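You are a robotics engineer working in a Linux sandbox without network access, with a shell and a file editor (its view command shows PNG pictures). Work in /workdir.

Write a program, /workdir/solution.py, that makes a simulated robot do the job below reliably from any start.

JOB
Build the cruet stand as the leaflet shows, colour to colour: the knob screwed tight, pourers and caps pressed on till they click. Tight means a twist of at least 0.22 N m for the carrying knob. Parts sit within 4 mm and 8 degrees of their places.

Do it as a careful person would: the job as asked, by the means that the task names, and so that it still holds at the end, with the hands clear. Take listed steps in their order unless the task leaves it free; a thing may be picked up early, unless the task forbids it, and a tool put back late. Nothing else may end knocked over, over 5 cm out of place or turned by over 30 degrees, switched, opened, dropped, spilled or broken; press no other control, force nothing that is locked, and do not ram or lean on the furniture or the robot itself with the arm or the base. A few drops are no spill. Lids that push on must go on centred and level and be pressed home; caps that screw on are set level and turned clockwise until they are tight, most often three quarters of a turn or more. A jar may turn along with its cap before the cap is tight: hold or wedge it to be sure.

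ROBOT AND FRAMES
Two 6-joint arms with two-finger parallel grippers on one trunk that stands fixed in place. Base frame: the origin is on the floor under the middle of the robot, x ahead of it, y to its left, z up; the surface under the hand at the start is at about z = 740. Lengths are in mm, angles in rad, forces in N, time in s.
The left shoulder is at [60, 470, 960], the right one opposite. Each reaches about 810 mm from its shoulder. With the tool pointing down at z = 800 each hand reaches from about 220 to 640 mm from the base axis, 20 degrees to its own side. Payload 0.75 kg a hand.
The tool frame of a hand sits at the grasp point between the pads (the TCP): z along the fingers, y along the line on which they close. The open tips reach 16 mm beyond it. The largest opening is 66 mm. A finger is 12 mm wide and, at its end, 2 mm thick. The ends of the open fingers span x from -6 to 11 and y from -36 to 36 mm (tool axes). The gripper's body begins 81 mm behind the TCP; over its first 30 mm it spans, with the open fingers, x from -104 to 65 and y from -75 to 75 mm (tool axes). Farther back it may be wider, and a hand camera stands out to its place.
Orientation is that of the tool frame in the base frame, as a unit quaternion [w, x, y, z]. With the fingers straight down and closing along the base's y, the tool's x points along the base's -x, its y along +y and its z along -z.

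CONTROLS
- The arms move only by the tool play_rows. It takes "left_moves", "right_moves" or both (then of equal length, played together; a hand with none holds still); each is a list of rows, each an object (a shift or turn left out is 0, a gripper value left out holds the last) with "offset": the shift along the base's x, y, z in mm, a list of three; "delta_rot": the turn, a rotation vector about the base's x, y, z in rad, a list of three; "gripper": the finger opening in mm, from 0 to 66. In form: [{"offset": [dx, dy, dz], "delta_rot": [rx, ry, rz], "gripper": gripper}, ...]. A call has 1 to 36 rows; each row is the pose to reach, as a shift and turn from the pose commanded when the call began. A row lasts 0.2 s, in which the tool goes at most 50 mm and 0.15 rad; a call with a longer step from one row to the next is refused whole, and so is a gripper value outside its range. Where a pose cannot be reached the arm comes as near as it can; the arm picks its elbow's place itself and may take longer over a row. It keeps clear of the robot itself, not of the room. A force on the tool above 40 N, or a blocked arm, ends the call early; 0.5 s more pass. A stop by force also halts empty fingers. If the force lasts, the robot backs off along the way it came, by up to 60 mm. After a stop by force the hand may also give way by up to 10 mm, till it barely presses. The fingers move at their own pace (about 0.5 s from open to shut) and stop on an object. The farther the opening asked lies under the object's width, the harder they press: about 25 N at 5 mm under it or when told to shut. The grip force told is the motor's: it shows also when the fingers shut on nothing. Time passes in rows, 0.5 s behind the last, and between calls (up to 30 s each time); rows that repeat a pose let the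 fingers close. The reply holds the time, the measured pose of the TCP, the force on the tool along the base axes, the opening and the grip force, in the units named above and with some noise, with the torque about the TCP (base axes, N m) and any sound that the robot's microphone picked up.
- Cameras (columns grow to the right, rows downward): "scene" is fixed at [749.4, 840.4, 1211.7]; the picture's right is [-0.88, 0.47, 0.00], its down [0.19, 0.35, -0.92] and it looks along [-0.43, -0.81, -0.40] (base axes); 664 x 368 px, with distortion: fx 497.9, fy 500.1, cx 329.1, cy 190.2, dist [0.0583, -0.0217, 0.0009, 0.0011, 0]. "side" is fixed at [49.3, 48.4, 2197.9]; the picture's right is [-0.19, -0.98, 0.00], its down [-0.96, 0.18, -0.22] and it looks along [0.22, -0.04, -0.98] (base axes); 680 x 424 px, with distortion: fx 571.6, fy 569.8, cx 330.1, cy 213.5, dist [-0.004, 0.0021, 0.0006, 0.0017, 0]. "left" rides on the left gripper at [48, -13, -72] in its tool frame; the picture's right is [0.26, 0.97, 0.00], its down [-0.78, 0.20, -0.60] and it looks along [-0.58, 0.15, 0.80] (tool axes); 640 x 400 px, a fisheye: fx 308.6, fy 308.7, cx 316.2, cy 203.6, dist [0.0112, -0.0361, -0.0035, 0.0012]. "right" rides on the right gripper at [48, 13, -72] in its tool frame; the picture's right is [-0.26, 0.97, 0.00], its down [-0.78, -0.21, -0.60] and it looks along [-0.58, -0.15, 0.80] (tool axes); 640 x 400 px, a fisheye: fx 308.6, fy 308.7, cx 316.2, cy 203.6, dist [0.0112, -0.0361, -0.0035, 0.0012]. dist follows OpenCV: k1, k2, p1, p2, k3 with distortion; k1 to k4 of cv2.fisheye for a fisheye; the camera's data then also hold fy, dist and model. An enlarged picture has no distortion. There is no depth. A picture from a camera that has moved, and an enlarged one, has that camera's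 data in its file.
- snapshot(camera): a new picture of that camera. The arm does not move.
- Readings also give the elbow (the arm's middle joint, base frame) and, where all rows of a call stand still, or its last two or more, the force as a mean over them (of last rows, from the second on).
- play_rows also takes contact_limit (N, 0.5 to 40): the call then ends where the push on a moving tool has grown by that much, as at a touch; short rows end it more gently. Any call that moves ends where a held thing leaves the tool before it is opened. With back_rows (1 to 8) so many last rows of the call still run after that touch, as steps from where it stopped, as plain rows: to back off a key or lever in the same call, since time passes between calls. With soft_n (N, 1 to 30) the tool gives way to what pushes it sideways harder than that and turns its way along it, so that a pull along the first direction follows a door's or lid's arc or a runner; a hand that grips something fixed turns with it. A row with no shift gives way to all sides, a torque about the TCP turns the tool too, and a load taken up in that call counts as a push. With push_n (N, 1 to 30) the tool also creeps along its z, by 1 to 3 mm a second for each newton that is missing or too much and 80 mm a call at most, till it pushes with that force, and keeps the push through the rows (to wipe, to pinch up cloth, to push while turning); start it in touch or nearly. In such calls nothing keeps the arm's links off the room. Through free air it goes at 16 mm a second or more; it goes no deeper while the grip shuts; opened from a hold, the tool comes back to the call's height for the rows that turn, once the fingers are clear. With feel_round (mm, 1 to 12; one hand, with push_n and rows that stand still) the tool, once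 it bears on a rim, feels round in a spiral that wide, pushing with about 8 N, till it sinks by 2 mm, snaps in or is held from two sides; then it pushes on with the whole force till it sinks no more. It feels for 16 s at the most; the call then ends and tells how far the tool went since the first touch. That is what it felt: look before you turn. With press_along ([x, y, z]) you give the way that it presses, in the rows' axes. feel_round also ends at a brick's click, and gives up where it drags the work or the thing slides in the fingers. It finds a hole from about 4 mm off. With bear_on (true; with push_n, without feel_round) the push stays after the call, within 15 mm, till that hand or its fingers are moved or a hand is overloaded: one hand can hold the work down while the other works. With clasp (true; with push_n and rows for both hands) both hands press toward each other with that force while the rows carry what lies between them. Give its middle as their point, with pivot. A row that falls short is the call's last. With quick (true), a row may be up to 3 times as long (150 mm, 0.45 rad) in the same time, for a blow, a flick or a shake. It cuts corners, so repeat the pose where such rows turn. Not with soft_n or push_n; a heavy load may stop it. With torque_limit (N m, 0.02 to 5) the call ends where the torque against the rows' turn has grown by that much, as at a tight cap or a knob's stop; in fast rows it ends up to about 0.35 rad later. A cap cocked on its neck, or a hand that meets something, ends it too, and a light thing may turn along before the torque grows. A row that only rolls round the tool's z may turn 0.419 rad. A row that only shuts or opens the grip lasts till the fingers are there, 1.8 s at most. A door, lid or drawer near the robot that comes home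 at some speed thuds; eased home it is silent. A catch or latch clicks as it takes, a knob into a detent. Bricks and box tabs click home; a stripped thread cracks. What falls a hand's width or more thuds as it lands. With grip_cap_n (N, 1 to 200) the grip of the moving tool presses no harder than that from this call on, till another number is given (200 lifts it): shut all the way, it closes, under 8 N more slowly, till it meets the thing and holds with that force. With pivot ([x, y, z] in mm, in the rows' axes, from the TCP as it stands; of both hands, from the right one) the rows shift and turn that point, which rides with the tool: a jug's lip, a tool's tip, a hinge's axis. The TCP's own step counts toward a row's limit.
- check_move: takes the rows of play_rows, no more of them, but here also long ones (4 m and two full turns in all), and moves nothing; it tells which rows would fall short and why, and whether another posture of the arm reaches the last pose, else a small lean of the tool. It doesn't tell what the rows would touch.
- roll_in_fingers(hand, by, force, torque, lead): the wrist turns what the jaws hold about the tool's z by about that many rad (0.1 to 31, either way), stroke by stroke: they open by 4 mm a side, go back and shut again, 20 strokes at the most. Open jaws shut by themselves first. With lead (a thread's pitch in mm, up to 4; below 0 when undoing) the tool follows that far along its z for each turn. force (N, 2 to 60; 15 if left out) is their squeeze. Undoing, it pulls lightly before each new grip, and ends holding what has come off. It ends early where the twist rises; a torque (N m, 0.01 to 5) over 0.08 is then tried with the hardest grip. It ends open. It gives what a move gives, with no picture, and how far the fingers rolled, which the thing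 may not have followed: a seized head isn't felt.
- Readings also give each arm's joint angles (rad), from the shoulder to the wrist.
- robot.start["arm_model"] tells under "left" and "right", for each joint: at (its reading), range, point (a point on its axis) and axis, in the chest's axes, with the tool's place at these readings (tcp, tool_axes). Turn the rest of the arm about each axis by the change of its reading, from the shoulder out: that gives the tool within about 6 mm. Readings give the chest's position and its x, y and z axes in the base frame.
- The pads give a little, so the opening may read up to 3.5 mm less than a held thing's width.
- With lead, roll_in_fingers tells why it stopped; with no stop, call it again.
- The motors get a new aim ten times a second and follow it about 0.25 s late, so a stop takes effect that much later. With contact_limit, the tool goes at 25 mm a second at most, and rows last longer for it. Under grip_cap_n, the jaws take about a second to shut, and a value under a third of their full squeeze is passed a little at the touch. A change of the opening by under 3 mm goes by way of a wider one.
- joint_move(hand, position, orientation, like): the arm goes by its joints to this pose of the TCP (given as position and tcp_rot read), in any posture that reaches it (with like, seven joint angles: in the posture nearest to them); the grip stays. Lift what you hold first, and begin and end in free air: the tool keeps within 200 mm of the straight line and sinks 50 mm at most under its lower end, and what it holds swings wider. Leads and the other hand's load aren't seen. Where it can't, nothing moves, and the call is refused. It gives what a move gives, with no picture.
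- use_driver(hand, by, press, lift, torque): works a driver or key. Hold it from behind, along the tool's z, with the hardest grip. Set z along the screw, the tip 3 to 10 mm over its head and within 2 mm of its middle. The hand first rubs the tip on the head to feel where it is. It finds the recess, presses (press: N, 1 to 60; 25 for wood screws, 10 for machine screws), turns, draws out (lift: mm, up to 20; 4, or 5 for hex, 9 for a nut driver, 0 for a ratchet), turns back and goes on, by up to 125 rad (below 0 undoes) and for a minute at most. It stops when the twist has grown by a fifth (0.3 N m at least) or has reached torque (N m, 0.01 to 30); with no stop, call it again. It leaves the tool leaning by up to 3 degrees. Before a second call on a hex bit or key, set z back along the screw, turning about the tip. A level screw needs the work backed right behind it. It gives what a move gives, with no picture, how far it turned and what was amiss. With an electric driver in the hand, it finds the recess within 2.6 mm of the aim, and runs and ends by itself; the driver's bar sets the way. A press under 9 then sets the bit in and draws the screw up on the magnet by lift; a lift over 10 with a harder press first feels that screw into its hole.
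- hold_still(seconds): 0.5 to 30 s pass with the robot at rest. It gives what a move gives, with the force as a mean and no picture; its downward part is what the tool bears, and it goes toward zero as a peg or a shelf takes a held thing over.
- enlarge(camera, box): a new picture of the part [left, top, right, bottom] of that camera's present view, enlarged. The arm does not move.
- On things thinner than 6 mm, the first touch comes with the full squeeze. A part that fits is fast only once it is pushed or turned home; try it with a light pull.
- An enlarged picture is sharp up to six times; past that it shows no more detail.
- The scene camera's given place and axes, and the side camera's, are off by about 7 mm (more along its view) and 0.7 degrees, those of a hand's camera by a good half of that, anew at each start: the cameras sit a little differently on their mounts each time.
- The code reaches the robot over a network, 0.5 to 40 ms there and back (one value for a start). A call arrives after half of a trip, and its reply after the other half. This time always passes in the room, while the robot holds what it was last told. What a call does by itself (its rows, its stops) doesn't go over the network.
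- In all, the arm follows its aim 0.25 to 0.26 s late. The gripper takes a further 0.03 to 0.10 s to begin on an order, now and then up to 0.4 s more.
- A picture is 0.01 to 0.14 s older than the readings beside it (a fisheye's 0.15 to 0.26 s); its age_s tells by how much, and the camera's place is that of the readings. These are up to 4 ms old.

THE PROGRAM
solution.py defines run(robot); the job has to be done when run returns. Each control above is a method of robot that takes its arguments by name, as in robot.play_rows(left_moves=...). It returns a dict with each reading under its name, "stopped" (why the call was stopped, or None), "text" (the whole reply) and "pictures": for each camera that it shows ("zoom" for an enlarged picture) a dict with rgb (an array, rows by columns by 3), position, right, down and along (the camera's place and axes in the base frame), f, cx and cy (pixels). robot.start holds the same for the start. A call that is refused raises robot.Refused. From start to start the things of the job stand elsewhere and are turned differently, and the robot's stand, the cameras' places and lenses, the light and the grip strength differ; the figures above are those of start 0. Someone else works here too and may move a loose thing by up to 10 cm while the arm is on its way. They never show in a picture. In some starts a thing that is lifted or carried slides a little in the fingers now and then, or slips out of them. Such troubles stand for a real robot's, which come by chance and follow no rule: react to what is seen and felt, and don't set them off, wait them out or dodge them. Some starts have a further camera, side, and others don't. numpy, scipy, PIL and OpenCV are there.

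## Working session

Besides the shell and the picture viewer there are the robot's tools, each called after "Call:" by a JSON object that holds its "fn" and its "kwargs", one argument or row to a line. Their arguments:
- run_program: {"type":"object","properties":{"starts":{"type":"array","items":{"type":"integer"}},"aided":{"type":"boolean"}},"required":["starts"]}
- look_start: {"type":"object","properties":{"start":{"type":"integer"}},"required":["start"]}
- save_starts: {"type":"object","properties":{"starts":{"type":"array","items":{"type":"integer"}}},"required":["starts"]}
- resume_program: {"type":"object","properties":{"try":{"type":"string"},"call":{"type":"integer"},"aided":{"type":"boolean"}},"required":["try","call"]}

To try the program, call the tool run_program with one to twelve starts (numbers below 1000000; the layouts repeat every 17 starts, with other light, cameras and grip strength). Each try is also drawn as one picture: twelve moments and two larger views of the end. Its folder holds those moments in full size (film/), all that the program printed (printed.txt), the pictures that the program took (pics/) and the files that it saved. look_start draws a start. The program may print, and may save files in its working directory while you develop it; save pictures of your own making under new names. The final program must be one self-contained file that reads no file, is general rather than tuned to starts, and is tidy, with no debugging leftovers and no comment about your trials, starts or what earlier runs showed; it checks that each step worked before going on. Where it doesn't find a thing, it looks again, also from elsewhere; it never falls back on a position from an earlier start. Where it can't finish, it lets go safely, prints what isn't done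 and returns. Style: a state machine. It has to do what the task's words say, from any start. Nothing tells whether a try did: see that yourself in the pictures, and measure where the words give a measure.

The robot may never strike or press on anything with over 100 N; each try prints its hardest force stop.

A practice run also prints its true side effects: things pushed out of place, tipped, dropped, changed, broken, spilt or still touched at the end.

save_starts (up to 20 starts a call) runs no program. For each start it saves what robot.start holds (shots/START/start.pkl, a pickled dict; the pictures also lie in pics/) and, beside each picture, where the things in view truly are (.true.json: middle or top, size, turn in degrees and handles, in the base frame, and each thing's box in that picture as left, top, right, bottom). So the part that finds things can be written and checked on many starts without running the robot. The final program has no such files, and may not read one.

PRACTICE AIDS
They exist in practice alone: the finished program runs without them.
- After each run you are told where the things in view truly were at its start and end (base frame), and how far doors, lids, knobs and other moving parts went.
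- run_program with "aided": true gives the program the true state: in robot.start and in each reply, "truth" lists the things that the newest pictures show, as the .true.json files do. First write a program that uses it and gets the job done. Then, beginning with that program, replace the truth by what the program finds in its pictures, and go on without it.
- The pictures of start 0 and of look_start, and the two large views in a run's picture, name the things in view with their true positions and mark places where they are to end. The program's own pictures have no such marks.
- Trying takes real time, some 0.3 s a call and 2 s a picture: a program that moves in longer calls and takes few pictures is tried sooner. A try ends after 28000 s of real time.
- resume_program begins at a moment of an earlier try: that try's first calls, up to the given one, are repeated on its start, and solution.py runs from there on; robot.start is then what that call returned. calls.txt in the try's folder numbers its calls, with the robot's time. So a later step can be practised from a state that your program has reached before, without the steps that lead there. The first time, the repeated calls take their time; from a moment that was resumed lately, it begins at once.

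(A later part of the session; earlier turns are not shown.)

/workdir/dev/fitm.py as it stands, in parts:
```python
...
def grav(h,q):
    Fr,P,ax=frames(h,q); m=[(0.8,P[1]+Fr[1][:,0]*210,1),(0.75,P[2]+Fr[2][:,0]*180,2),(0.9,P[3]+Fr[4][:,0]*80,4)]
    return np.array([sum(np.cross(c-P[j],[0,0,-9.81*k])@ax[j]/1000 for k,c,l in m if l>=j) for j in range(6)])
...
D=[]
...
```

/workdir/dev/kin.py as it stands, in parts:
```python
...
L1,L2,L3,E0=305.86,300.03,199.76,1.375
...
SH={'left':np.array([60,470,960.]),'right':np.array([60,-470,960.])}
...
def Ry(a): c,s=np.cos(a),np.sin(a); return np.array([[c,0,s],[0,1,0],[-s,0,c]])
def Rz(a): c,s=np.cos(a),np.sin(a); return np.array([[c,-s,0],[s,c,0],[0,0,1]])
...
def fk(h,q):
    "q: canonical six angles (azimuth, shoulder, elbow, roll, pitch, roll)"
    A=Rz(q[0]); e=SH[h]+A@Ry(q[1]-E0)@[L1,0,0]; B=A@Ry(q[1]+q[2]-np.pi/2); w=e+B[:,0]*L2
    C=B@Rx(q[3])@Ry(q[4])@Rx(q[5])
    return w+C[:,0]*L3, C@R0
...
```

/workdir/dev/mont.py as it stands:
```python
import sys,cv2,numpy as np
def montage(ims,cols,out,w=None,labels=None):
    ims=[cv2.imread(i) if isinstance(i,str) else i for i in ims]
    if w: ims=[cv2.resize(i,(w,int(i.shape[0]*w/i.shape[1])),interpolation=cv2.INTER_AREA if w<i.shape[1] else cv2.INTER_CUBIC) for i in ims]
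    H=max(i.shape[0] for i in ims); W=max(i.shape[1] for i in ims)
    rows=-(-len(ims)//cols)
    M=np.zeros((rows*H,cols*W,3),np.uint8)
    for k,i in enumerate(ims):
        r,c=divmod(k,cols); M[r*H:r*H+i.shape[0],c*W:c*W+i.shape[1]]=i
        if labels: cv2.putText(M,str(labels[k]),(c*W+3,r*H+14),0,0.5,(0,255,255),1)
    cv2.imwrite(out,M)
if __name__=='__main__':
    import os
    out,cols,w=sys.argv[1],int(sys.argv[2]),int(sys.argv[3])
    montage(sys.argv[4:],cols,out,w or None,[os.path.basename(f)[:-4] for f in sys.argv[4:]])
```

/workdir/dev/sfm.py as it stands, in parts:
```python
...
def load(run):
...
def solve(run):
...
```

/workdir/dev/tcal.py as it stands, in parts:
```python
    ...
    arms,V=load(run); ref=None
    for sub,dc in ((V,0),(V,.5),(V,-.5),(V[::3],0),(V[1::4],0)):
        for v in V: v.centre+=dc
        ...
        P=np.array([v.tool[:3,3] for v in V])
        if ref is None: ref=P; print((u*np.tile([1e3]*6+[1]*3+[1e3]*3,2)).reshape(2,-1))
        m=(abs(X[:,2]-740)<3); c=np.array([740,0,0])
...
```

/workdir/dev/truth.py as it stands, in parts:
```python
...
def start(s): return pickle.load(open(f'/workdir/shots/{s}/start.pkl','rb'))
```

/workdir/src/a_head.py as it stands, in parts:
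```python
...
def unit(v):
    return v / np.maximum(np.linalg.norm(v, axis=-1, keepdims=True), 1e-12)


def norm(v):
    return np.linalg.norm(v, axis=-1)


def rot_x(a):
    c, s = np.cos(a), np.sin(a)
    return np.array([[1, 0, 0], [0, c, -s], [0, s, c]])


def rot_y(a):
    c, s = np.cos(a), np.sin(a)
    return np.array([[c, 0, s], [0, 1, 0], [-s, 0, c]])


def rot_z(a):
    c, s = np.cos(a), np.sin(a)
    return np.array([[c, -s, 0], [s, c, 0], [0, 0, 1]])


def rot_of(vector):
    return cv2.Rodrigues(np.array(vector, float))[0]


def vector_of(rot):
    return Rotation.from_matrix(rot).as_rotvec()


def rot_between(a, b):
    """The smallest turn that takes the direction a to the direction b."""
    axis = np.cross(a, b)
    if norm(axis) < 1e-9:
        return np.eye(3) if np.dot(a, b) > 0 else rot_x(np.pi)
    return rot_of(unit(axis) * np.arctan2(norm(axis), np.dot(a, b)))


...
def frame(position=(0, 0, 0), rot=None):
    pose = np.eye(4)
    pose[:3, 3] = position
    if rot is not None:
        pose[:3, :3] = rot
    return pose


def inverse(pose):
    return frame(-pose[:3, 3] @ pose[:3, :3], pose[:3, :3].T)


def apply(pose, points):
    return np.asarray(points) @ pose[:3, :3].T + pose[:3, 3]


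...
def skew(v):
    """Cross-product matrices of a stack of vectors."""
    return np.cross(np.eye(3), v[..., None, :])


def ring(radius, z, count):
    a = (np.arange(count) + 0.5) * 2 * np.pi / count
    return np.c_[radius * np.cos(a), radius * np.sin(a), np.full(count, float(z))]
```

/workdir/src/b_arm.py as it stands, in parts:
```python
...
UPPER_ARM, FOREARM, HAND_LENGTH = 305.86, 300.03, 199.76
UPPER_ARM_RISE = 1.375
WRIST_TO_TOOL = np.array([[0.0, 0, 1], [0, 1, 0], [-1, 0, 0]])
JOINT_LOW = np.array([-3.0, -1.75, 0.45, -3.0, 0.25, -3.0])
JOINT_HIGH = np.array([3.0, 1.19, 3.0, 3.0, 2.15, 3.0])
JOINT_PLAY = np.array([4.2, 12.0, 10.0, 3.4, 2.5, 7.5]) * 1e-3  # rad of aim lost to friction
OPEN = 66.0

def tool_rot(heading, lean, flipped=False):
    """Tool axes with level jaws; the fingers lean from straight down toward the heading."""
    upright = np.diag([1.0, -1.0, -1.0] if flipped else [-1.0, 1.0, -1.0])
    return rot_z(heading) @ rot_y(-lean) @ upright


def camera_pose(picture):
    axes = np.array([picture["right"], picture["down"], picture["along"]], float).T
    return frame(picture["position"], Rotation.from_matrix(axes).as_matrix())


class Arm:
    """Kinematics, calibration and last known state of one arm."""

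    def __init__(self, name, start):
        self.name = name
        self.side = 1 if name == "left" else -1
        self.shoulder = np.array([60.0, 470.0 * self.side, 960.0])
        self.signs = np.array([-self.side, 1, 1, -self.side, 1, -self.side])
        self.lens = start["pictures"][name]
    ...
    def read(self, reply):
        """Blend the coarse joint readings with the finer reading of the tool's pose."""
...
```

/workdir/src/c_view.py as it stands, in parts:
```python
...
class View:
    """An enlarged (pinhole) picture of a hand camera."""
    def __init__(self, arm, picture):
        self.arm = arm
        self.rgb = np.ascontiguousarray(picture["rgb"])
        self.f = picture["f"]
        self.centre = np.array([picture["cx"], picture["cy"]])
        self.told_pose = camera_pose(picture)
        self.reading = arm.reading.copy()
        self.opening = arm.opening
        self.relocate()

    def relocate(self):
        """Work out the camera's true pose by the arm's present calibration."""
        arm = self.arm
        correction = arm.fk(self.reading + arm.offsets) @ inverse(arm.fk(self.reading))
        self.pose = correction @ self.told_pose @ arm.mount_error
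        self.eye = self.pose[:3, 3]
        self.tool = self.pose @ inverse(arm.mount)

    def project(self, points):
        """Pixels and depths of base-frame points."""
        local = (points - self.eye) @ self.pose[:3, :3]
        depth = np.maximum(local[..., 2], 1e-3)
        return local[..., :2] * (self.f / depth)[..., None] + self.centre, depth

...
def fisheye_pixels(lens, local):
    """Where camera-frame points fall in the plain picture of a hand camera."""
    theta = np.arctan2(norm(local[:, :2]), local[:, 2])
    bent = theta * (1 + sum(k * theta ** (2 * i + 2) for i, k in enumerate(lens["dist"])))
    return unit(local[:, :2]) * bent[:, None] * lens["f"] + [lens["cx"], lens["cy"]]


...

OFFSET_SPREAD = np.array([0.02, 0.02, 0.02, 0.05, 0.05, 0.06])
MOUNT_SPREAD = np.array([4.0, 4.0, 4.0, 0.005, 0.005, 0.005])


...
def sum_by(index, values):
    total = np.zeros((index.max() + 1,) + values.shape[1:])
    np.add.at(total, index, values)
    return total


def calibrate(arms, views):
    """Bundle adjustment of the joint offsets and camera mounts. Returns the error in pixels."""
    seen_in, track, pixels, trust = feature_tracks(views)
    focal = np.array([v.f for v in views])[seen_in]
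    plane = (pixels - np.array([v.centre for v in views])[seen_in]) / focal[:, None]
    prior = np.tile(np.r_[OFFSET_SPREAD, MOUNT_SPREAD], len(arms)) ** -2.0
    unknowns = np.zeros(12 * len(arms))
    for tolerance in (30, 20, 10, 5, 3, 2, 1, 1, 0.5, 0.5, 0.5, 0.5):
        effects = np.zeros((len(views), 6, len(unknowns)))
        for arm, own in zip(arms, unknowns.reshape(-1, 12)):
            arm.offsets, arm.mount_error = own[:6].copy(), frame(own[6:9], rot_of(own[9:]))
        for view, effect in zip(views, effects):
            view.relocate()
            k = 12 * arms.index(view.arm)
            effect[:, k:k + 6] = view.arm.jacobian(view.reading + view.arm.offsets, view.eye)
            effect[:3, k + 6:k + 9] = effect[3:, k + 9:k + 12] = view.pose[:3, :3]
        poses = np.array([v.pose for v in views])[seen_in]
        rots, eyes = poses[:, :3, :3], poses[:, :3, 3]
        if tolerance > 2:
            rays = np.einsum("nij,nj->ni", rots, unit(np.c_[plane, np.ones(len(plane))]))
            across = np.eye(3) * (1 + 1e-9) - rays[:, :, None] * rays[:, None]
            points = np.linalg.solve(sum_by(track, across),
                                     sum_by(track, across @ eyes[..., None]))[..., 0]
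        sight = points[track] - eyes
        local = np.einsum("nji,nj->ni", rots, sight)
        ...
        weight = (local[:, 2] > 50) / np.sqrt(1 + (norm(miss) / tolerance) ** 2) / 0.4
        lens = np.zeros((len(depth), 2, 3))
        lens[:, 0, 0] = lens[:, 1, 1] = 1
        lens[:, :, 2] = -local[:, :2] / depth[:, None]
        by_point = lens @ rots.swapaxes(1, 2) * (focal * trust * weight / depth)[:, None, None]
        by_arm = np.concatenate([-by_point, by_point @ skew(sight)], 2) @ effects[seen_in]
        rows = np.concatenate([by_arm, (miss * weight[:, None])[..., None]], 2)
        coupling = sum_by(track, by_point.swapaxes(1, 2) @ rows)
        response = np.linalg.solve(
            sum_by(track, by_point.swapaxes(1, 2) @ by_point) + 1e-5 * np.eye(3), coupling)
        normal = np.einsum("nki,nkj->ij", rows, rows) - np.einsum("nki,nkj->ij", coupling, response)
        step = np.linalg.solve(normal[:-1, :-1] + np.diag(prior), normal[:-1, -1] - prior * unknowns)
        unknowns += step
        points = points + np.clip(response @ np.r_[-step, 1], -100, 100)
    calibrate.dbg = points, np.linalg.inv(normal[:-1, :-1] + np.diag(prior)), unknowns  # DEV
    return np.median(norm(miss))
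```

```bash
cd /workdir/dev && cat > fit2.py <<'E'
from sfm import *
from scipy.optimize import least_squares
exec(open('fitm.py').read().split('def feats')[0].split('from scipy.optimize import minimize')[1])
names=dict(off=(6,60),camt=(3,4),camr=(3,5),baset=(3,5),baser=(2,10),sag=(4,3),link=(3,3),gain=(6,5))
for run in ['004_start5','004_start1000','004_start2001']:
    V,R,P,S,X,cnt=pickle.load(open(f'sfm_{run}.pkl','rb')); n=len(V)
    w,U=np.linalg.eigh(S); W=(U*np.sqrt(np.maximum(w,0))).T
    for v in V:
        p,T=fk(v['h'],v['q']); v['cp']=T.T@(v['p']-p); v['cR']=T.T@v['R']; v['g']=grav(v['h'],v['q'])
    def poses(x,use):
        o=0; D={}
        for h in SH:
            for k,(m,s) in names.items():
                if k in use: D[h,k]=x[o:o+m]*s; o+=m
                else: D[h,k]=np.zeros(m)
        PP=[];RR=[]
        for h in SH:
            D[h,'B']=Rot.from_rotvec(np.r_[D[h,'baser'],0]*1e-3).as_matrix(); D[h,'C']=Rot.from_rotvec(D[h,'camr']*1e-3).as_matrix()
        for v in V:
            h=v['h']; q=v['q']+D[h,'off']*1e-3+np.r_[0,D[h,'sag'],0]*v['g']*1e-3+D[h,'gain']*v['q']*1e-3
            p,T=fk(h,q); A=Rz(q[0]); l=D[h,'link']
            p=p+T@(v['cp']+D[h,'camt'])+A@(Ry(q[1]-E0)[:,0]*l[0]+Ry(q[1]+q[2]-np.pi/2)[:,0]*l[1]+[l[2],0,0]); B=D[h,'B']
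            PP.append(B@(p-SH[h])+SH[h]+D[h,'baset']); RR.append(B@T@D[h,'C']@v['cR'])
        return np.array(PP),np.array(RR)
    def align(PP):
        a,b=PP-PP.mean(0),P-P.mean(0); G=Rot.align_vectors(b,a)[0].as_matrix(); s=np.linalg.norm(b)/np.linalg.norm(a); return G,s
    def res(x,use):
        PP,RR=poses(x,use); G,s=align(PP)
        d=np.c_[s*(PP-PP.mean(0))@G.T+P.mean(0)-P,Rot.from_matrix(G@RR@R.transpose(0,2,1)).as_rotvec()].ravel()
        return np.r_[W@d,x]
    for extra in ([],['baset'],['baset','baser'],['sag'],['baset','baser','sag'],['baset','baser','sag','link','gain']):
        use=['off','camt','camr']+extra; m=sum(names[k][0] for k in use)
        r=least_squares(res,np.zeros(2*m),args=(use,),max_nfev=6); PP,RR=poses(r.x,use); G,s=align(PP); Y=(X-P.mean(0))@G/s+PP.mean(0)
        k=(abs(Y[:,2]-740)<4)
        for it in range(8):
            A=np.c_[np.ones(len(Y)),(Y[:,0]-450)/1000,Y[:,1]/1000]; c=np.linalg.lstsq(A[k],Y[k,2],rcond=None)[0]; k=abs(Y[:,2]-A@c)<1.2
        print(run,extra,'chi2',round(2*r.cost),'plane',c,'rms',np.std(s*(PP-PP.mean(0))@G.T+P.mean(0)-P,0))
        if len(extra) in(1,3,5): print((r.x.reshape(2,-1)*np.concatenate([[names[k][1]]*names[k][0] for k in use]))[:,12:].round(1))
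E
OPENBLAS_NUM_THREADS=1 python3 fit2.py
```

```text
004_start5 [] chi2 5631 plane [740.08  -1.76   1.63] rms [0.57 0.59 0.51]
004_start5 ['baset'] chi2 4814 plane [740.58  -2.11   0.71] rms [0.5  0.46 0.49]
[[-0.2 -1.1 -0.9]
 [ 0.2  1.1  0.9]]
004_start5 ['baset', 'baser'] chi2 2814 plane [741.13   1.28   0.46] rms [0.22 0.43 0.4 ]
004_start5 ['sag'] chi2 4304 plane [738.5   -2.06   1.07] rms [0.55 0.56 0.51]
[[-0.1  0.2  6.2  3.3]
 [-0.3 -0.9 -0.3  2.7]]
004_start5 ['baset', 'baser', 'sag'] chi2 2738 plane [740.92   1.17   0.65] rms [0.22 0.43 0.39]
[[-0.2 -1.5 -0.3  3.7  4.3  0.  -0.5  1.   0.2]
 [ 0.2  1.5  0.3 -2.4 -4.2 -0.1 -0.5 -0.   1. ]]
004_start5 ['baset', 'baser', 'sag', 'link', 'gain'] chi2 2426 plane [739.38   1.18   0.01] rms [0.24 0.43 0.37]
[[-0.2  1.4 -0.1  3.   4.  -0.1  1.1 -5.8 -2.   1.2  2.1  0.6 -0.2  2.7  1.1 -4.3 -0.3  0.1]
 [ 0.2 -1.4  0.1 -2.7 -4.   0.2 -0.9  2.4  4.8  2.1  2.4 -0.5  0.7  0.2  1.3  1.5  2.7  0.3]]
004_start1000 [] chi2 6169 plane [737.47  -1.19   0.42] rms [0.47 0.56 0.34]
004_start1000 ['baset'] chi2 3958 plane [737.81  -3.23  -0.35] rms [0.38 0.27 0.25]
[[ 0.  -1.1 -2. ]
 [-0.   1.1  2. ]]
004_start1000 ['baset', 'baser'] chi2 2961 plane [737.87  -5.14  -0.09] rms [0.22 0.23 0.25]
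004_start1000 ['sag'] chi2 4064 plane [737.7    4.15   0.1 ] rms [0.48 0.46 0.3 ]
[[-0.1  0.1  4.   3.7]
 [-0.2  1.1 -2.4 -3.1]]
004_start1000 ['baset', 'baser', 'sag'] chi2 2763 plane [738.19  -5.09  -0.17] rms [0.21 0.22 0.26]
[[ 0.  -1.6 -0.8  3.4  2.7  0.  -0.1 -0.5  0.2]
 [-0.   1.6  0.8 -0.2 -2.7 -0.1  1.7 -0.7 -3. ]]
004_start1000 ['baset', 'baser', 'sag', 'link', 'gain'] chi2 2513 plane [739.29   1.04  -1.36] rms [0.19 0.22 0.23]
[[ 0.   5.9 -0.6  2.7  2.4  0.6 -1.2  0.7  4.3  4.6  4.1  1.7  0.  -1.   1.7  0.5  1.9  0.1]
 [-0.  -6.   0.6 -0.4 -2.4 -0.2  0.9  3.5  0.2  5.3  5.6 -1.   0.5 -0.3 -1.   2.5  1.4 -0.1]]
004_start2001 [] chi2 4655 plane [741.15   1.82   2.21] rms [0.47 0.39 0.39]
004_start2001 ['baset'] chi2 4160 plane [741.5    1.56   1.75] rms [0.4  0.31 0.42]
[[ 0.2 -0.8 -0.4]
 [-0.2  0.8  0.4]]
004_start2001 ['baset', 'baser'] chi2 2785 plane [741.6    2.69   1.33] rms [0.21 0.19 0.23]
004_start2001 ['sag'] chi2 4011 plane [740.81   1.58   1.8 ] rms [0.46 0.31 0.42]
[[-0.1  0.1  1.4  1. ]
 [-0.2  0.6 -1.7 -1.3]]
004_start2001 ['baset', 'baser', 'sag'] chi2 2575 plane [742.03   3.14   1.35] rms [0.2  0.18 0.23]
[[ 0.2 -1.  -0.3  2.   4.5 -0.1 -0.2 -2.8 -1.8]
 [-0.2  1.   0.3 -1.1 -4.5 -0.1  1.1 -0.1 -1.4]]
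004_start2001 ['baset', 'baser', 'sag', 'link', 'gain'] chi2 2412 plane [737.65   3.69   1.77] rms [0.2  0.18 0.22]
[[ 0.3  8.3 -0.5  2.5  4.6  0.1 -1.3 -0.5 -1.   6.3  5.8  0.1  0.8 -1.4 -0.8  1.2 -0.2  0. ]
 [-0.3 -8.3  0.5 -0.5 -4.6  0.4  0.6  4.6  1.4  5.2  4.9  2.3  0.2  1.   2.6  2.8  1.6 -0. ]]
```

```bash
cd /workdir/src && python3 - <<'E'
s=open('b_arm.py').read()
a=s.index('class Arm:')
s=s[:a]+'''class Linkage:
    """Kinematics of one arm, in terms of its joint readings."""

    def __init__(self, shoulder):
        self.shoulder = np.array(shoulder, float)
        self.footing = np.eye(3)  # how the arm's foot is tilted
        self.offsets = np.zeros(6)  # true joint angles minus their readings

    def chain(self, q):
        """Elbow, wrist, the six joint axes and the tool's pose."""
        q = q + self.offsets
        waist = self.footing @ rot_z(q[0])
        elbow = self.shoulder + waist @ rot_y(q[1] - UPPER_ARM_RISE)[:, 0] * UPPER_ARM
        forearm = waist @ rot_y(q[1] + q[2] - np.pi / 2) @ rot_x(q[3])
        wrist = elbow + forearm[:, 0] * FOREARM
        hand = forearm @ rot_y(q[4]) @ rot_x(q[5])
        axes = np.array([waist[:, 2], waist[:, 1], waist[:, 1],
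                         forearm[:, 0], forearm[:, 1], hand[:, 0]])
        return elbow, wrist, axes, frame(wrist + hand[:, 0] * HAND_LENGTH, hand @ WRIST_TO_TOOL)

    def fk(self, q):
        return self.chain(q)[3]

    def jacobian(self, q, point=None):
        """Shift and turn of a point that rides with the tool, for each joint."""
        elbow, wrist, axes, tool = self.chain(q)
        pivots = np.array([self.shoulder, self.shoulder, elbow, wrist, wrist, wrist])
        point = tool[:3, 3] if point is None else point
        return np.c_[np.cross(axes, point - pivots), axes].T

    def ik(self, tool):
        """Joint readings for a tool pose, or None where it is out of comfortable reach."""
        wrist = (tool[:3, 3] - tool[:3, 2] * HAND_LENGTH - self.shoulder) @ self.footing
        span = np.sqrt(wrist @ wrist)
        if not 150 < span < UPPER_ARM + FOREARM:
            return None
        heading, rise = np.arctan2(wrist[1], wrist[0]), np.arcsin(wrist[2] / span)
        upper = np.arccos((UPPER_ARM**2 + span**2 - FOREARM**2) / (2 * UPPER_ARM * span))
        lower = np.arccos((FOREARM**2 + span**2 - UPPER_ARM**2) / (2 * FOREARM * span))
        shoulder = UPPER_ARM_RISE - rise - upper
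        m = (self.footing @ rot_z(heading) @ rot_y(lower - rise)).T @ tool[:3, :3] @ WRIST_TO_TOOL.T
        q = np.array([heading, shoulder, np.pi / 2 - shoulder - rise + lower,
                      np.arctan2(m[1, 0], -m[2, 0]), np.arccos(min(1.0, max(-1.0, m[0, 0]))),
                      np.arctan2(m[0, 1], m[0, 2])]) - self.offsets
        return q if (q > JOINT_LOW).all() and (q < JOINT_HIGH).all() else None

    def sag(self, q):
        """How far the arm's weight pulls each joint from its aim."""
        elbow, wrist, axes, tool = self.chain(q)
        links = unit(np.array([elbow - self.shoulder, wrist - elbow, tool[:3, 2]]))
        return (axes @ np.cross(links, -UP).T * JOINT_SAG).sum(1)


class Arm(Linkage):
    """An arm as it truly is, with its camera and its last known state."""

    def __init__(self, name, start):
        self.name = name
        self.side = 1 if name == "left" else -1
        super().__init__([60.0, 470.0 * self.side, 960.0])
        self.told = Linkage(self.shoulder)  # the arm as its controller takes it to be
        self.signs = np.array([-self.side, 1, 1, -self.side, 1, -self.side])
        self.read(start)
        self.aim = self.q - self.sag(self.q)
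        self.lens = start["pictures"][name]
        self.told_mount = inverse(self.told.fk(self.q)) @ camera_pose(self.lens)
        self.mount_error = np.eye(4)
        self.held = None

    def read(self, reply):
        """Blend the coarse joint readings with the finer reading of the tool's pose."""
        coarse = np.delete(reply[self.name + "_joint angles"], 2) * self.signs
        tool = self.told.fk(coarse)
        rot = Rotation.from_quat(np.roll(reply[self.name + "_tcp_rot"], -1)).as_matrix()
        miss = np.r_[reply[self.name + "_position"] - tool[:3, 3], vector_of(rot @ tool[:3, :3].T)]
        weight = np.array([5.0] * 3 + [1500.0] * 3)
        jac = self.told.jacobian(coarse) * weight[:, None]
        self.q = coarse + np.linalg.solve(jac.T @ jac + np.eye(6) * 1800.0**2,
                                          jac.T @ (miss * weight))
        self.opening = reply[self.name + "_opening"]
        self.grip_force = reply[self.name + "_gripper_force"]

    @property
    def tool(self):
        return self.fk(self.q)

    @property
    def mount(self):
        return self.told_mount @ self.mount_error


'''
s=s.replace("OPEN = 66.0","JOINT_SAG = np.array([[0, 0, 0], [18.5, 7.5, 2], [0, 10, 5], [0, 0, 11], [0, 0, 5], [0, 0, 0]]) * 1e-3\nOPEN = 66.0")
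open('b_arm.py','w').write(s)
s=open('c_view.py').read()
s=s.replace("self.reading = arm.reading.copy()","self.q = arm.q.copy()").replace("arm.fk(self.reading + arm.offsets) @ inverse(arm.fk(self.reading))","arm.fk(self.q) @ inverse(arm.told.fk(self.q))")
s=s.replace('''OFFSET_SPREAD = np.array([0.02, 0.02, 0.02, 0.05, 0.05, 0.06])
MOUNT_SPREAD = np.array([4.0, 4.0, 4.0, 0.005, 0.005, 0.005])
''','''# Expected size of an arm's errors: joint offsets, camera shift and turn, foot shift and turn.
ERROR_SPREAD = np.repeat([0.02, 0.05, 4.0, 0.005, 1.5, 0.006], 3)
''')
s=s.replace("np.tile(np.r_[OFFSET_SPREAD, MOUNT_SPREAD], len(arms))","np.tile(ERROR_SPREAD, len(arms))").replace("np.zeros(12 * len(arms))","np.zeros(len(prior))")
s=s.replace('''        for arm, own in zip(arms, unknowns.reshape(-1, 12)):
            arm.offsets, arm.mount_error = own[:6].copy(), frame(own[6:9], rot_of(own[9:]))
''','''        for arm, own in zip(arms, unknowns.reshape(len(arms), -1)):
            arm.offsets, arm.mount_error = own[:6].copy(), frame(own[6:9], rot_of(own[9:12]))
            arm.shoulder, arm.footing = arm.told.shoulder + own[12:15], rot_of(own[15:])
''').replace('''            k = 12 * arms.index(view.arm)
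            effect[:, k:k + 6] = view.arm.jacobian(view.reading + view.arm.offsets, view.eye)
            effect[:3, k + 6:k + 9] = effect[3:, k + 9:k + 12] = view.pose[:3, :3]
''','''            own = np.hsplit(effect, len(arms))[arms.index(view.arm)]
            own[:, :6] = view.arm.jacobian(view.q, view.eye)
            own[:3, 6:9] = own[3:, 9:12] = view.pose[:3, :3]
            own[:, 12:] = np.eye(6)
            own[:3, 15:] = -skew(view.eye - view.arm.shoulder)
''')
s=s.replace('''        response = np.linalg.solve(
            sum_by(track, by_point.swapaxes(1, 2) @ by_point) + 1e-5 * np.eye(3), coupling)
        normal = np.einsum("nki,nkj->ij", rows, rows) - np.einsum("nki,nkj->ij", coupling, response)
''','''        firmness = sum_by(track, by_point.swapaxes(1, 2) @ by_point) + 1e-5 * np.eye(3)
        if tolerance <= 2:  # points near the table's height are drawn to it
            height = points[:, 2] - TABLE_Z
            pull = 2.0 * np.exp(-0.5 * (height / (2 * tolerance)) ** 2)
            firmness[:, 2, 2] += pull
            coupling[:, 2, -1] -= pull * height
        response = np.linalg.solve(firmness, coupling)
        normal = np.einsum("nki,nkj->ij", rows, rows) - np.einsum("nki,nkj->ij", coupling, response)
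''').replace("(30, 20, 10, 5, 3, 2, 1, 1, 0.5, 0.5, 0.5, 0.5)","(30, 20, 10, 5, 3, 2, 2, 1, 1, 0.5, 0.5, 0.5, 0.5)")
open('c_view.py','w').write(s)
E
cd ../dev && sed -i 's/np.tile(\[1e3\]\*6+\[1\]\*3+\[1e3\]\*3,2)/np.tile(np.repeat([1e3,1e3,1,1e3,1,1e3],3),2)/g; s/((V,0),(V,.5),(V,-.5),(V\[::3\],0),(V\[1::4\],0))/((V[::2],0),(V[::2],-.5),(V[::3],0),(V[1::4],0))/' tcal.py && sed -i 's/,(np.sqrt(np.diag(C)).*$/)/' tcal.py && python3 tcal.py
```

```text
[[-25.95  -1.96  -9.09  43.02 -36.07  87.52  -0.57   4.1    6.03   7.23   0.35   1.71  -0.14  -1.49   0.01   4.25   6.88  -2.34]
 [  1.91   6.72  -5.12 -44.36  25.15 -40.96   1.35  -1.19  -1.47   2.63   0.87  -0.2    0.14   1.49  -0.47  -1.86  -3.85   0.17]]
004_start5 30 0 0.2326 14.3 plane [740.   0.  -0.] 678 dtool [0. 0. 0.]
004_start5 30 -0.5 0.2311 13.4 plane [740.     0.01  -0.  ] 681 dtool [0.05 0.07 0.17]
004_start5 20 0 0.1916 6.7 plane [740.01  -0.03   0.05] 252 dtool [0.26 0.24 0.91]
004_start5 15 0 0.1617 3.5 plane [740.01  -0.05   0.06] 136 dtool [0.18 0.35 0.92]
[[ -5.08   3.8   -2.34  42.35  -9.16  21.85  -1.04  -1.19   3.98  -2.12  -5.84  -3.44   0.01  -1.27  -0.97   2.89  -2.67  -0.46]
 [  7.2   10.5   -1.7   -4.61 -41.32  16.49  -0.25   1.42  -1.63  -0.68  -3.3   -0.75  -0.01   1.27   0.83   0.37  -8.05   0.65]]
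004_start1000 30 0 0.2404 17.1 plane [740.    -0.01   0.  ] 669 dtool [0. 0. 0.]
004_start1000 30 -0.5 0.2402 15.7 plane [740.    -0.01   0.  ] 673 dtool [0.05 0.09 0.18]
004_start1000 20 0 0.1896 8.5 plane [740.02  -0.08   0.04] 159 dtool [0.29 0.38 0.38]
004_start1000 15 0 0.17 5.0 plane [739.99  -0.02   0.04] 89 dtool [0.22 0.24 0.27]
[[  4.47  -4.55  -4.93   3.33  24.15   0.87  -4.26  -0.15   2.17   6.31   2.54   2.03   0.16  -1.18  -0.99  -0.13   6.94   0.4 ]
 [ 21.58   0.05   1.36 -55.75 -13.53  31.37   4.51  -2.72   9.42  -0.02  -5.39  -6.46  -0.16   1.19  -0.03  -2.57  -1.4    1.94]]
004_start2001 30 0 0.2241 17.5 plane [740.   0.   0.] 802 dtool [0. 0. 0.]
004_start2001 30 -0.5 0.2253 18.1 plane [740.  -0.   0.] 802 dtool [0.04 0.04 0.2 ]
004_start2001 20 0 0.1712 10.3 plane [740.    -0.01   0.01] 217 dtool [0.12 0.22 0.21]
004_start2001 15 0 0.1681 5.0 plane [740.02  -0.09   0.03] 145 dtool [0.32 0.51 0.4 ]
```

```bash
cd /workdir/src && cat > d_rig.py <<'E'
# --------------------------------------------------------------------------- the robot

ROW_SHIFT, ROW_TURN, ROWS_PER_CALL = 48.0, 0.145, 36
WIDE_BOX = [120, 0, 510, 290]


class Rig:
    """The robot's calls, put in terms of joint aims and base-frame points."""

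    def __init__(self, robot):
        self.robot = robot
        self.arms = [Arm(name, robot.start) for name in ("left", "right")]
        self.sounds = []

    def other(self, arm):
        return self.arms[arm is self.arms[0]]

    def call(self, control, **arguments):
        reply = getattr(self.robot, control)(**arguments)
        for arm in self.arms:
            arm.read(reply)
        self.reply = reply
        return reply

    def play(self, arm, aims, grip=None, **options):
        """Play one row for each joint aim. Returns why it was stopped, or None."""
        for first in range(0, len(aims), ROWS_PER_CALL):
            batch, begin, rows = aims[first:first + ROWS_PER_CALL], arm.told.fk(arm.aim), []
            for aim in batch:
                pose = arm.told.fk(aim)
                rows.append({"offset": (pose[:3, 3] - begin[:3, 3]).tolist(),
                             "delta_rot": vector_of(pose[:3, :3] @ begin[:3, :3].T).tolist()})
            if grip is not None:
                rows[0]["gripper"] = float(grip)
            reply = self.call("play_rows", **{arm.name + "_moves": rows}, **options)
            arm.aim = batch[-1]
            if reply["stopped"]:
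                return reply["stopped"]
        return None

    def swing(self, arm, q):
        """Go by the joints, through free air; this also sets the aim afresh."""
        aim = q - arm.sag(q)
        pose = arm.told.fk(aim)
        self.call("joint_move", hand=arm.name, position=pose[:3, 3].tolist(),
                  orientation=np.roll(Rotation.from_matrix(pose[:3, :3]).as_quat(), 1).tolist(),
                  like=np.insert(aim * arm.signs, 2, 0.0).tolist())
        arm.aim = aim

    def picture(self, arm, box):
        reply = self.robot.enlarge(camera=arm.name, box=[float(v) for v in box])
        return View(arm, reply["pictures"]["zoom"])

    def close_up(self, arm, centre, radius):
        """An enlarged picture of a ball in the base frame."""
        local = apply(inverse(arm.tool @ arm.mount), centre)
        rim = local + ring(radius, 0, 16) @ rot_between(UP, unit(local)).T
        pixels = fisheye_pixels(arm.lens, rim)
        size = np.array(arm.lens["rgb"].shape[1::-1])
        low = np.clip(pixels.min(0), 0, size - 40)
        return self.picture(arm, np.r_[low, np.clip(pixels.max(0), low + 40, size)])


E
cat > ../dev/lib.py <<'E'
import glob,pickle,time,sys,os
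_src=''.join(open(f).read() for f in sorted(glob.glob('/workdir/src/[a-y]_*.py')))
open('/tmp/lib_%d.py'%os.getpid(),'w').write(_src)
exec(compile(_src,'/tmp/lib_%d.py'%os.getpid(),'exec'))
np.set_printoptions(precision=2,suppress=True,linewidth=200)
def look_pose(arm,eye,at,roll=0):
    z=unit(np.array(at,float)-eye); d=unit(UP-z*z[2]); R=np.c_[np.cross(d,z),d,z]@rot_z(roll)
    return frame(eye,R)@inverse(arm.mount)
E
cat > ../dev/exp_geo.py <<'E'
import sys; sys.path.insert(0,'/workdir/dev')
from lib import *
def run(robot):
    rig=Rig(robot); L,R=rig.arms; rng=np.random.default_rng(2); V=[]
    park={a:a.ik(frame(a.shoulder+[280,0,60],tool_rot(0,0))) for a in rig.arms}
    for a in rig.arms: rig.swing(a,park[a])
    for a in rig.arms:
        qs=[]
        while len(qs)<14:
            p=np.array([rng.uniform(280,560),a.side*rng.uniform(-30,400),rng.uniform(985,1060)])
            q=a.ik(frame(p,tool_rot(np.arctan2(-p[1],700-p[0])+rng.uniform(-.6,.6),rng.uniform(-.25,.7))@rot_z(rng.uniform(-.7,.7))))
            if q is not None and abs(q[3])<1.3: qs.append(q)
        vs=[]
        for q in sorted(qs,key=lambda q:q[0]):
            rig.swing(a,q); rig.call('hold_still',seconds=.5); vs.append(rig.picture(a,WIDE_BOX))
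        m=cv2.erode((np.percentile([v.rgb.max(2) for v in vs],75,axis=0)>105).astype(np.uint8),np.ones((17,17)))
        for v in vs: v.clear_mask=m
        V+=vs; rig.swing(a,park[a])
    print(calibrate(rig.arms,V),calibrate.dbg[2].reshape(2,-1))
    T={t['name']:t for t in robot.start['truth']}; O={}
    for n,t in T.items():
        if 'pourer' in n and 'green' not in n and 'yellow' not in n: continue
        c=np.array(t['centre']); a=L if c[1]>=0 else R; rad=max(t['size'])*.62; O[n]=[]
        rig.swing(rig.other(a),park[rig.other(a)])
        for el in (25,45,80):
            d=max(180,(1025-c[2])/np.sin(np.radians(el)))+(50 if el>70 else 0); k=0
            for az in np.radians([0,60,-60,120,-120,90,-90,30,-30]):
                q=a.ik(look_pose(a,c+d*rot_z(az)@[-np.cos(np.radians(el)),0,np.sin(np.radians(el))],c))
                if q is None or abs(q[3])>1.6 or a.fk(q)[0,3]<220 or a.fk(q)[2,3]<975 or abs(q[0])>1.5: continue
                rig.swing(a,q); rig.call('hold_still',seconds=.5); O[n].append(rig.close_up(a,c,rad)); k+=1
                if k==2: break
        print(n,len(O[n]))
    Z=[rig.picture(R,WIDE_BOX),rig.picture(R,[250,100,380,220])]
    rig.swing(L,park[L]); c=np.array([450,150,1080.]); H=[]
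    for eye in ([300,-250,1230],[300,-300,1100]):
        q=R.ik(look_pose(R,np.array(eye,float),c+[0,0,110]))
        print(q)
        if q is None: continue
        rig.swing(L,park[L]); rig.swing(R,q); rig.call('hold_still',seconds=1); bg=rig.close_up(R,c,170)
        q=L.ik(frame(c-[0,0,90],tool_rot(0,0)))
        for r in np.linspace(-2.95,2.95,20):
            q[5]=r; rig.swing(L,q); rig.call('hold_still',seconds=.5); H.append((rig.close_up(R,c,170),bg,L.tool,L.chain(L.q)))
    F=[]
    for g in (66,48,34,26,20,14):
        for a in rig.arms:
            rig.play(a,[a.aim]*2,grip=g); F.append(rig.picture(a,[100,0,530,330]))
    pickle.dump((rig.arms,V,O,T,Z,H,F),open('geo.pkl','wb'))
E
cp ../dev/exp_geo.py ../solution.py
```

```text
(no output)
```

Call:
{"fn": "run_program", "kwargs": {
  "starts": [6],
  "aided": true
}}

```text
start 6: the program ran to its end; ended at 373 s after 401 calls; force stops 1, the hardest at 40 N; side effects: none; picture: runs/005_start6/film.png
truly, at the start (base frame, mm): cruet stand middle [486.0, 30.0, 823.0], turned -90.0 degrees; olive oil cruet middle [330.0, 458.0, 802.0], turned -27.0 degrees; sesame oil cruet middle [576.0, 363.0, 810.0], turned -116.0 degrees; wine vinegar cruet middle [424.0, 363.0, 810.0], turned -9.0 degrees; cider vinegar cruet middle [513.0, 198.0, 810.0], turned -89.0 degrees; beech column middle [516.0, 295.0, 799.0], turned -90.0 degrees; neck guard middle [534.0, -200.0, 756.0], turned -90.0 degrees; beech collar middle [434.0, 290.0, 754.0], turned 26.0 degrees; brass washer middle [371.0, 295.0, 757.0], turned -90.0 degrees; carrying knob middle [304.0, 169.0, 774.0], turned -32.0 degrees; green pourer middle [297.0, -218.0, 768.0], turned -150.0 degrees; yellow pourer middle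 [366.0, -58.0, 757.0], turned 16.0 degrees; red pourer middle [394.0, -361.0, 776.0], turned -59.0 degrees; blue pourer middle [355.0, -2.0, 768.0], turned -88.0 degrees; green dust cap middle [310.0, 67.0, 749.0], turned -109.0 degrees; yellow dust cap middle [504.0, -336.0, 757.0], turned 56.0 degrees
truly, at the end (base frame, mm): cruet stand middle [486.0, 30.0, 823.0], turned -90.0 degrees; olive oil cruet middle [330.0, 458.0, 802.0], turned -27.0 degrees; sesame oil cruet middle [576.0, 363.0, 810.0], turned -116.0 degrees; wine vinegar cruet middle [424.0, 363.0, 810.0], turned -9.0 degrees; cider vinegar cruet middle [513.0, 198.0, 810.0], turned -89.0 degrees; beech column middle [516.0, 295.0, 799.0], turned -90.0 degrees; neck guard middle [534.0, -200.0, 756.0], turned -90.0 degrees; beech collar middle [434.0, 290.0, 754.0], turned 26.0 degrees; brass washer middle [371.0, 295.0, 757.0], turned -90.0 degrees; carrying knob middle [304.0, 169.0, 774.0], turned -32.0 degrees; green pourer middle [297.0, -218.0, 768.0], turned -150.0 degrees; yellow pourer middle [366.0, -58.0, 757.0], turned 16.0 degrees; red pourer middle [394.0, -361.0, 776.0], turned -59.0 degrees; blue pourer middle [355.0, -2.0, 768.0], turned -88.0 degrees; green dust cap middle [310.0, 67.0, 749.0], turned -109.0 degrees; yellow dust cap middle [504.0, -336.0, 757.0], turned 56.0 degrees
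0.2046537955506327 [[ 0.01  0.   -0.   -0.06 -0.02  0.05  2.82 -0.13 -0.41  0.    0.   -0.    0.08  0.49 -1.68 -0.   -0.    0.  ]
 [ 0.   -0.    0.   -0.03 -0.    0.01 -0.33  0.19 -3.33  0.   -0.   -0.   -0.08 -0.49 -0.75 -0.   -0.    0.  ]]
cruet stand 3
olive oil cruet 3
sesame oil cruet 4
wine vinegar cruet 4
cider vinegar cruet 4
beech column 4
neck guard 3
beech collar 3
brass washer 3
carrying knob 4
green pourer 3
yellow pourer 3
green dust cap 4
yellow dust cap 3
[ 0.64 -0.23  1.51  0.49  1.15 -0.87]
[ 0.38 -0.41  2.17  1.17  0.87 -1.7 ]
```

```bash
cd /workdir/dev && head -3 ../runs/005_start6/calls.txt; grep -i -n 'stop\|force' ../runs/005_start6/calls.txt | head; cat > geo1.py <<'E'
from lib import *
from mont import montage
arms,V,O,T,Z,H,F=pickle.load(open('../runs/005_start6/geo.pkl','rb'))
def plane_img(v,o,ex,ey,xr,yr,res):
    xs=np.arange(xr[0],xr[1],res); ys=np.arange(yr[1],yr[0],-res)
    P=o+xs[None,:,None]*ex+ys[:,None,None]*ey; uv,_=v.project(P)
    return cv2.remap(v.rgb,uv.astype(np.float32),None,cv2.INTER_CUBIC)[:,:,::-1].copy()
if __name__=='__main__':
    a,b=Z
    for dc in (0,-.5):
        s=a.f/b.f; A=cv2.GaussianBlur(cv2.cvtColor(b.rgb,cv2.COLOR_RGB2GRAY).astype(np.float32),(0,0),1.5)
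        B=cv2.warpAffine(cv2.cvtColor(a.rgb,cv2.COLOR_RGB2GRAY).astype(np.float32),np.c_[np.eye(2)*s,a.centre+dc-s*(b.centre+dc)],(640,640),flags=cv2.INTER_CUBIC|cv2.WARP_INVERSE_MAP)
        print(dc,s,cv2.findTransformECC(A,B,np.eye(2,3,dtype=np.float32),cv2.MOTION_TRANSLATION)[1][:,2])
    montage([v.rgb[::-1,::-1,::-1].copy() for n in ['cruet stand','sesame oil cruet','neck guard','beech column','beech collar','brass washer','carrying knob','green pourer','yellow pourer','green dust cap'] for v in (O[n][0],O[n][-1])],5,'a.png',390)
    montage([h[0].rgb[::-1,::-1,::-1].copy() for h in H[20:40:2]],5,'b.png',390)
E
python3 geo1.py
```

```text
1 1.8 s joint_move
2 3.6 s joint_move
3 5.8 s joint_move
0 0.2390775856081128 [-1.31 -1.01]
-0.5 0.2390775856081128 [0.33 0.6 ]
```

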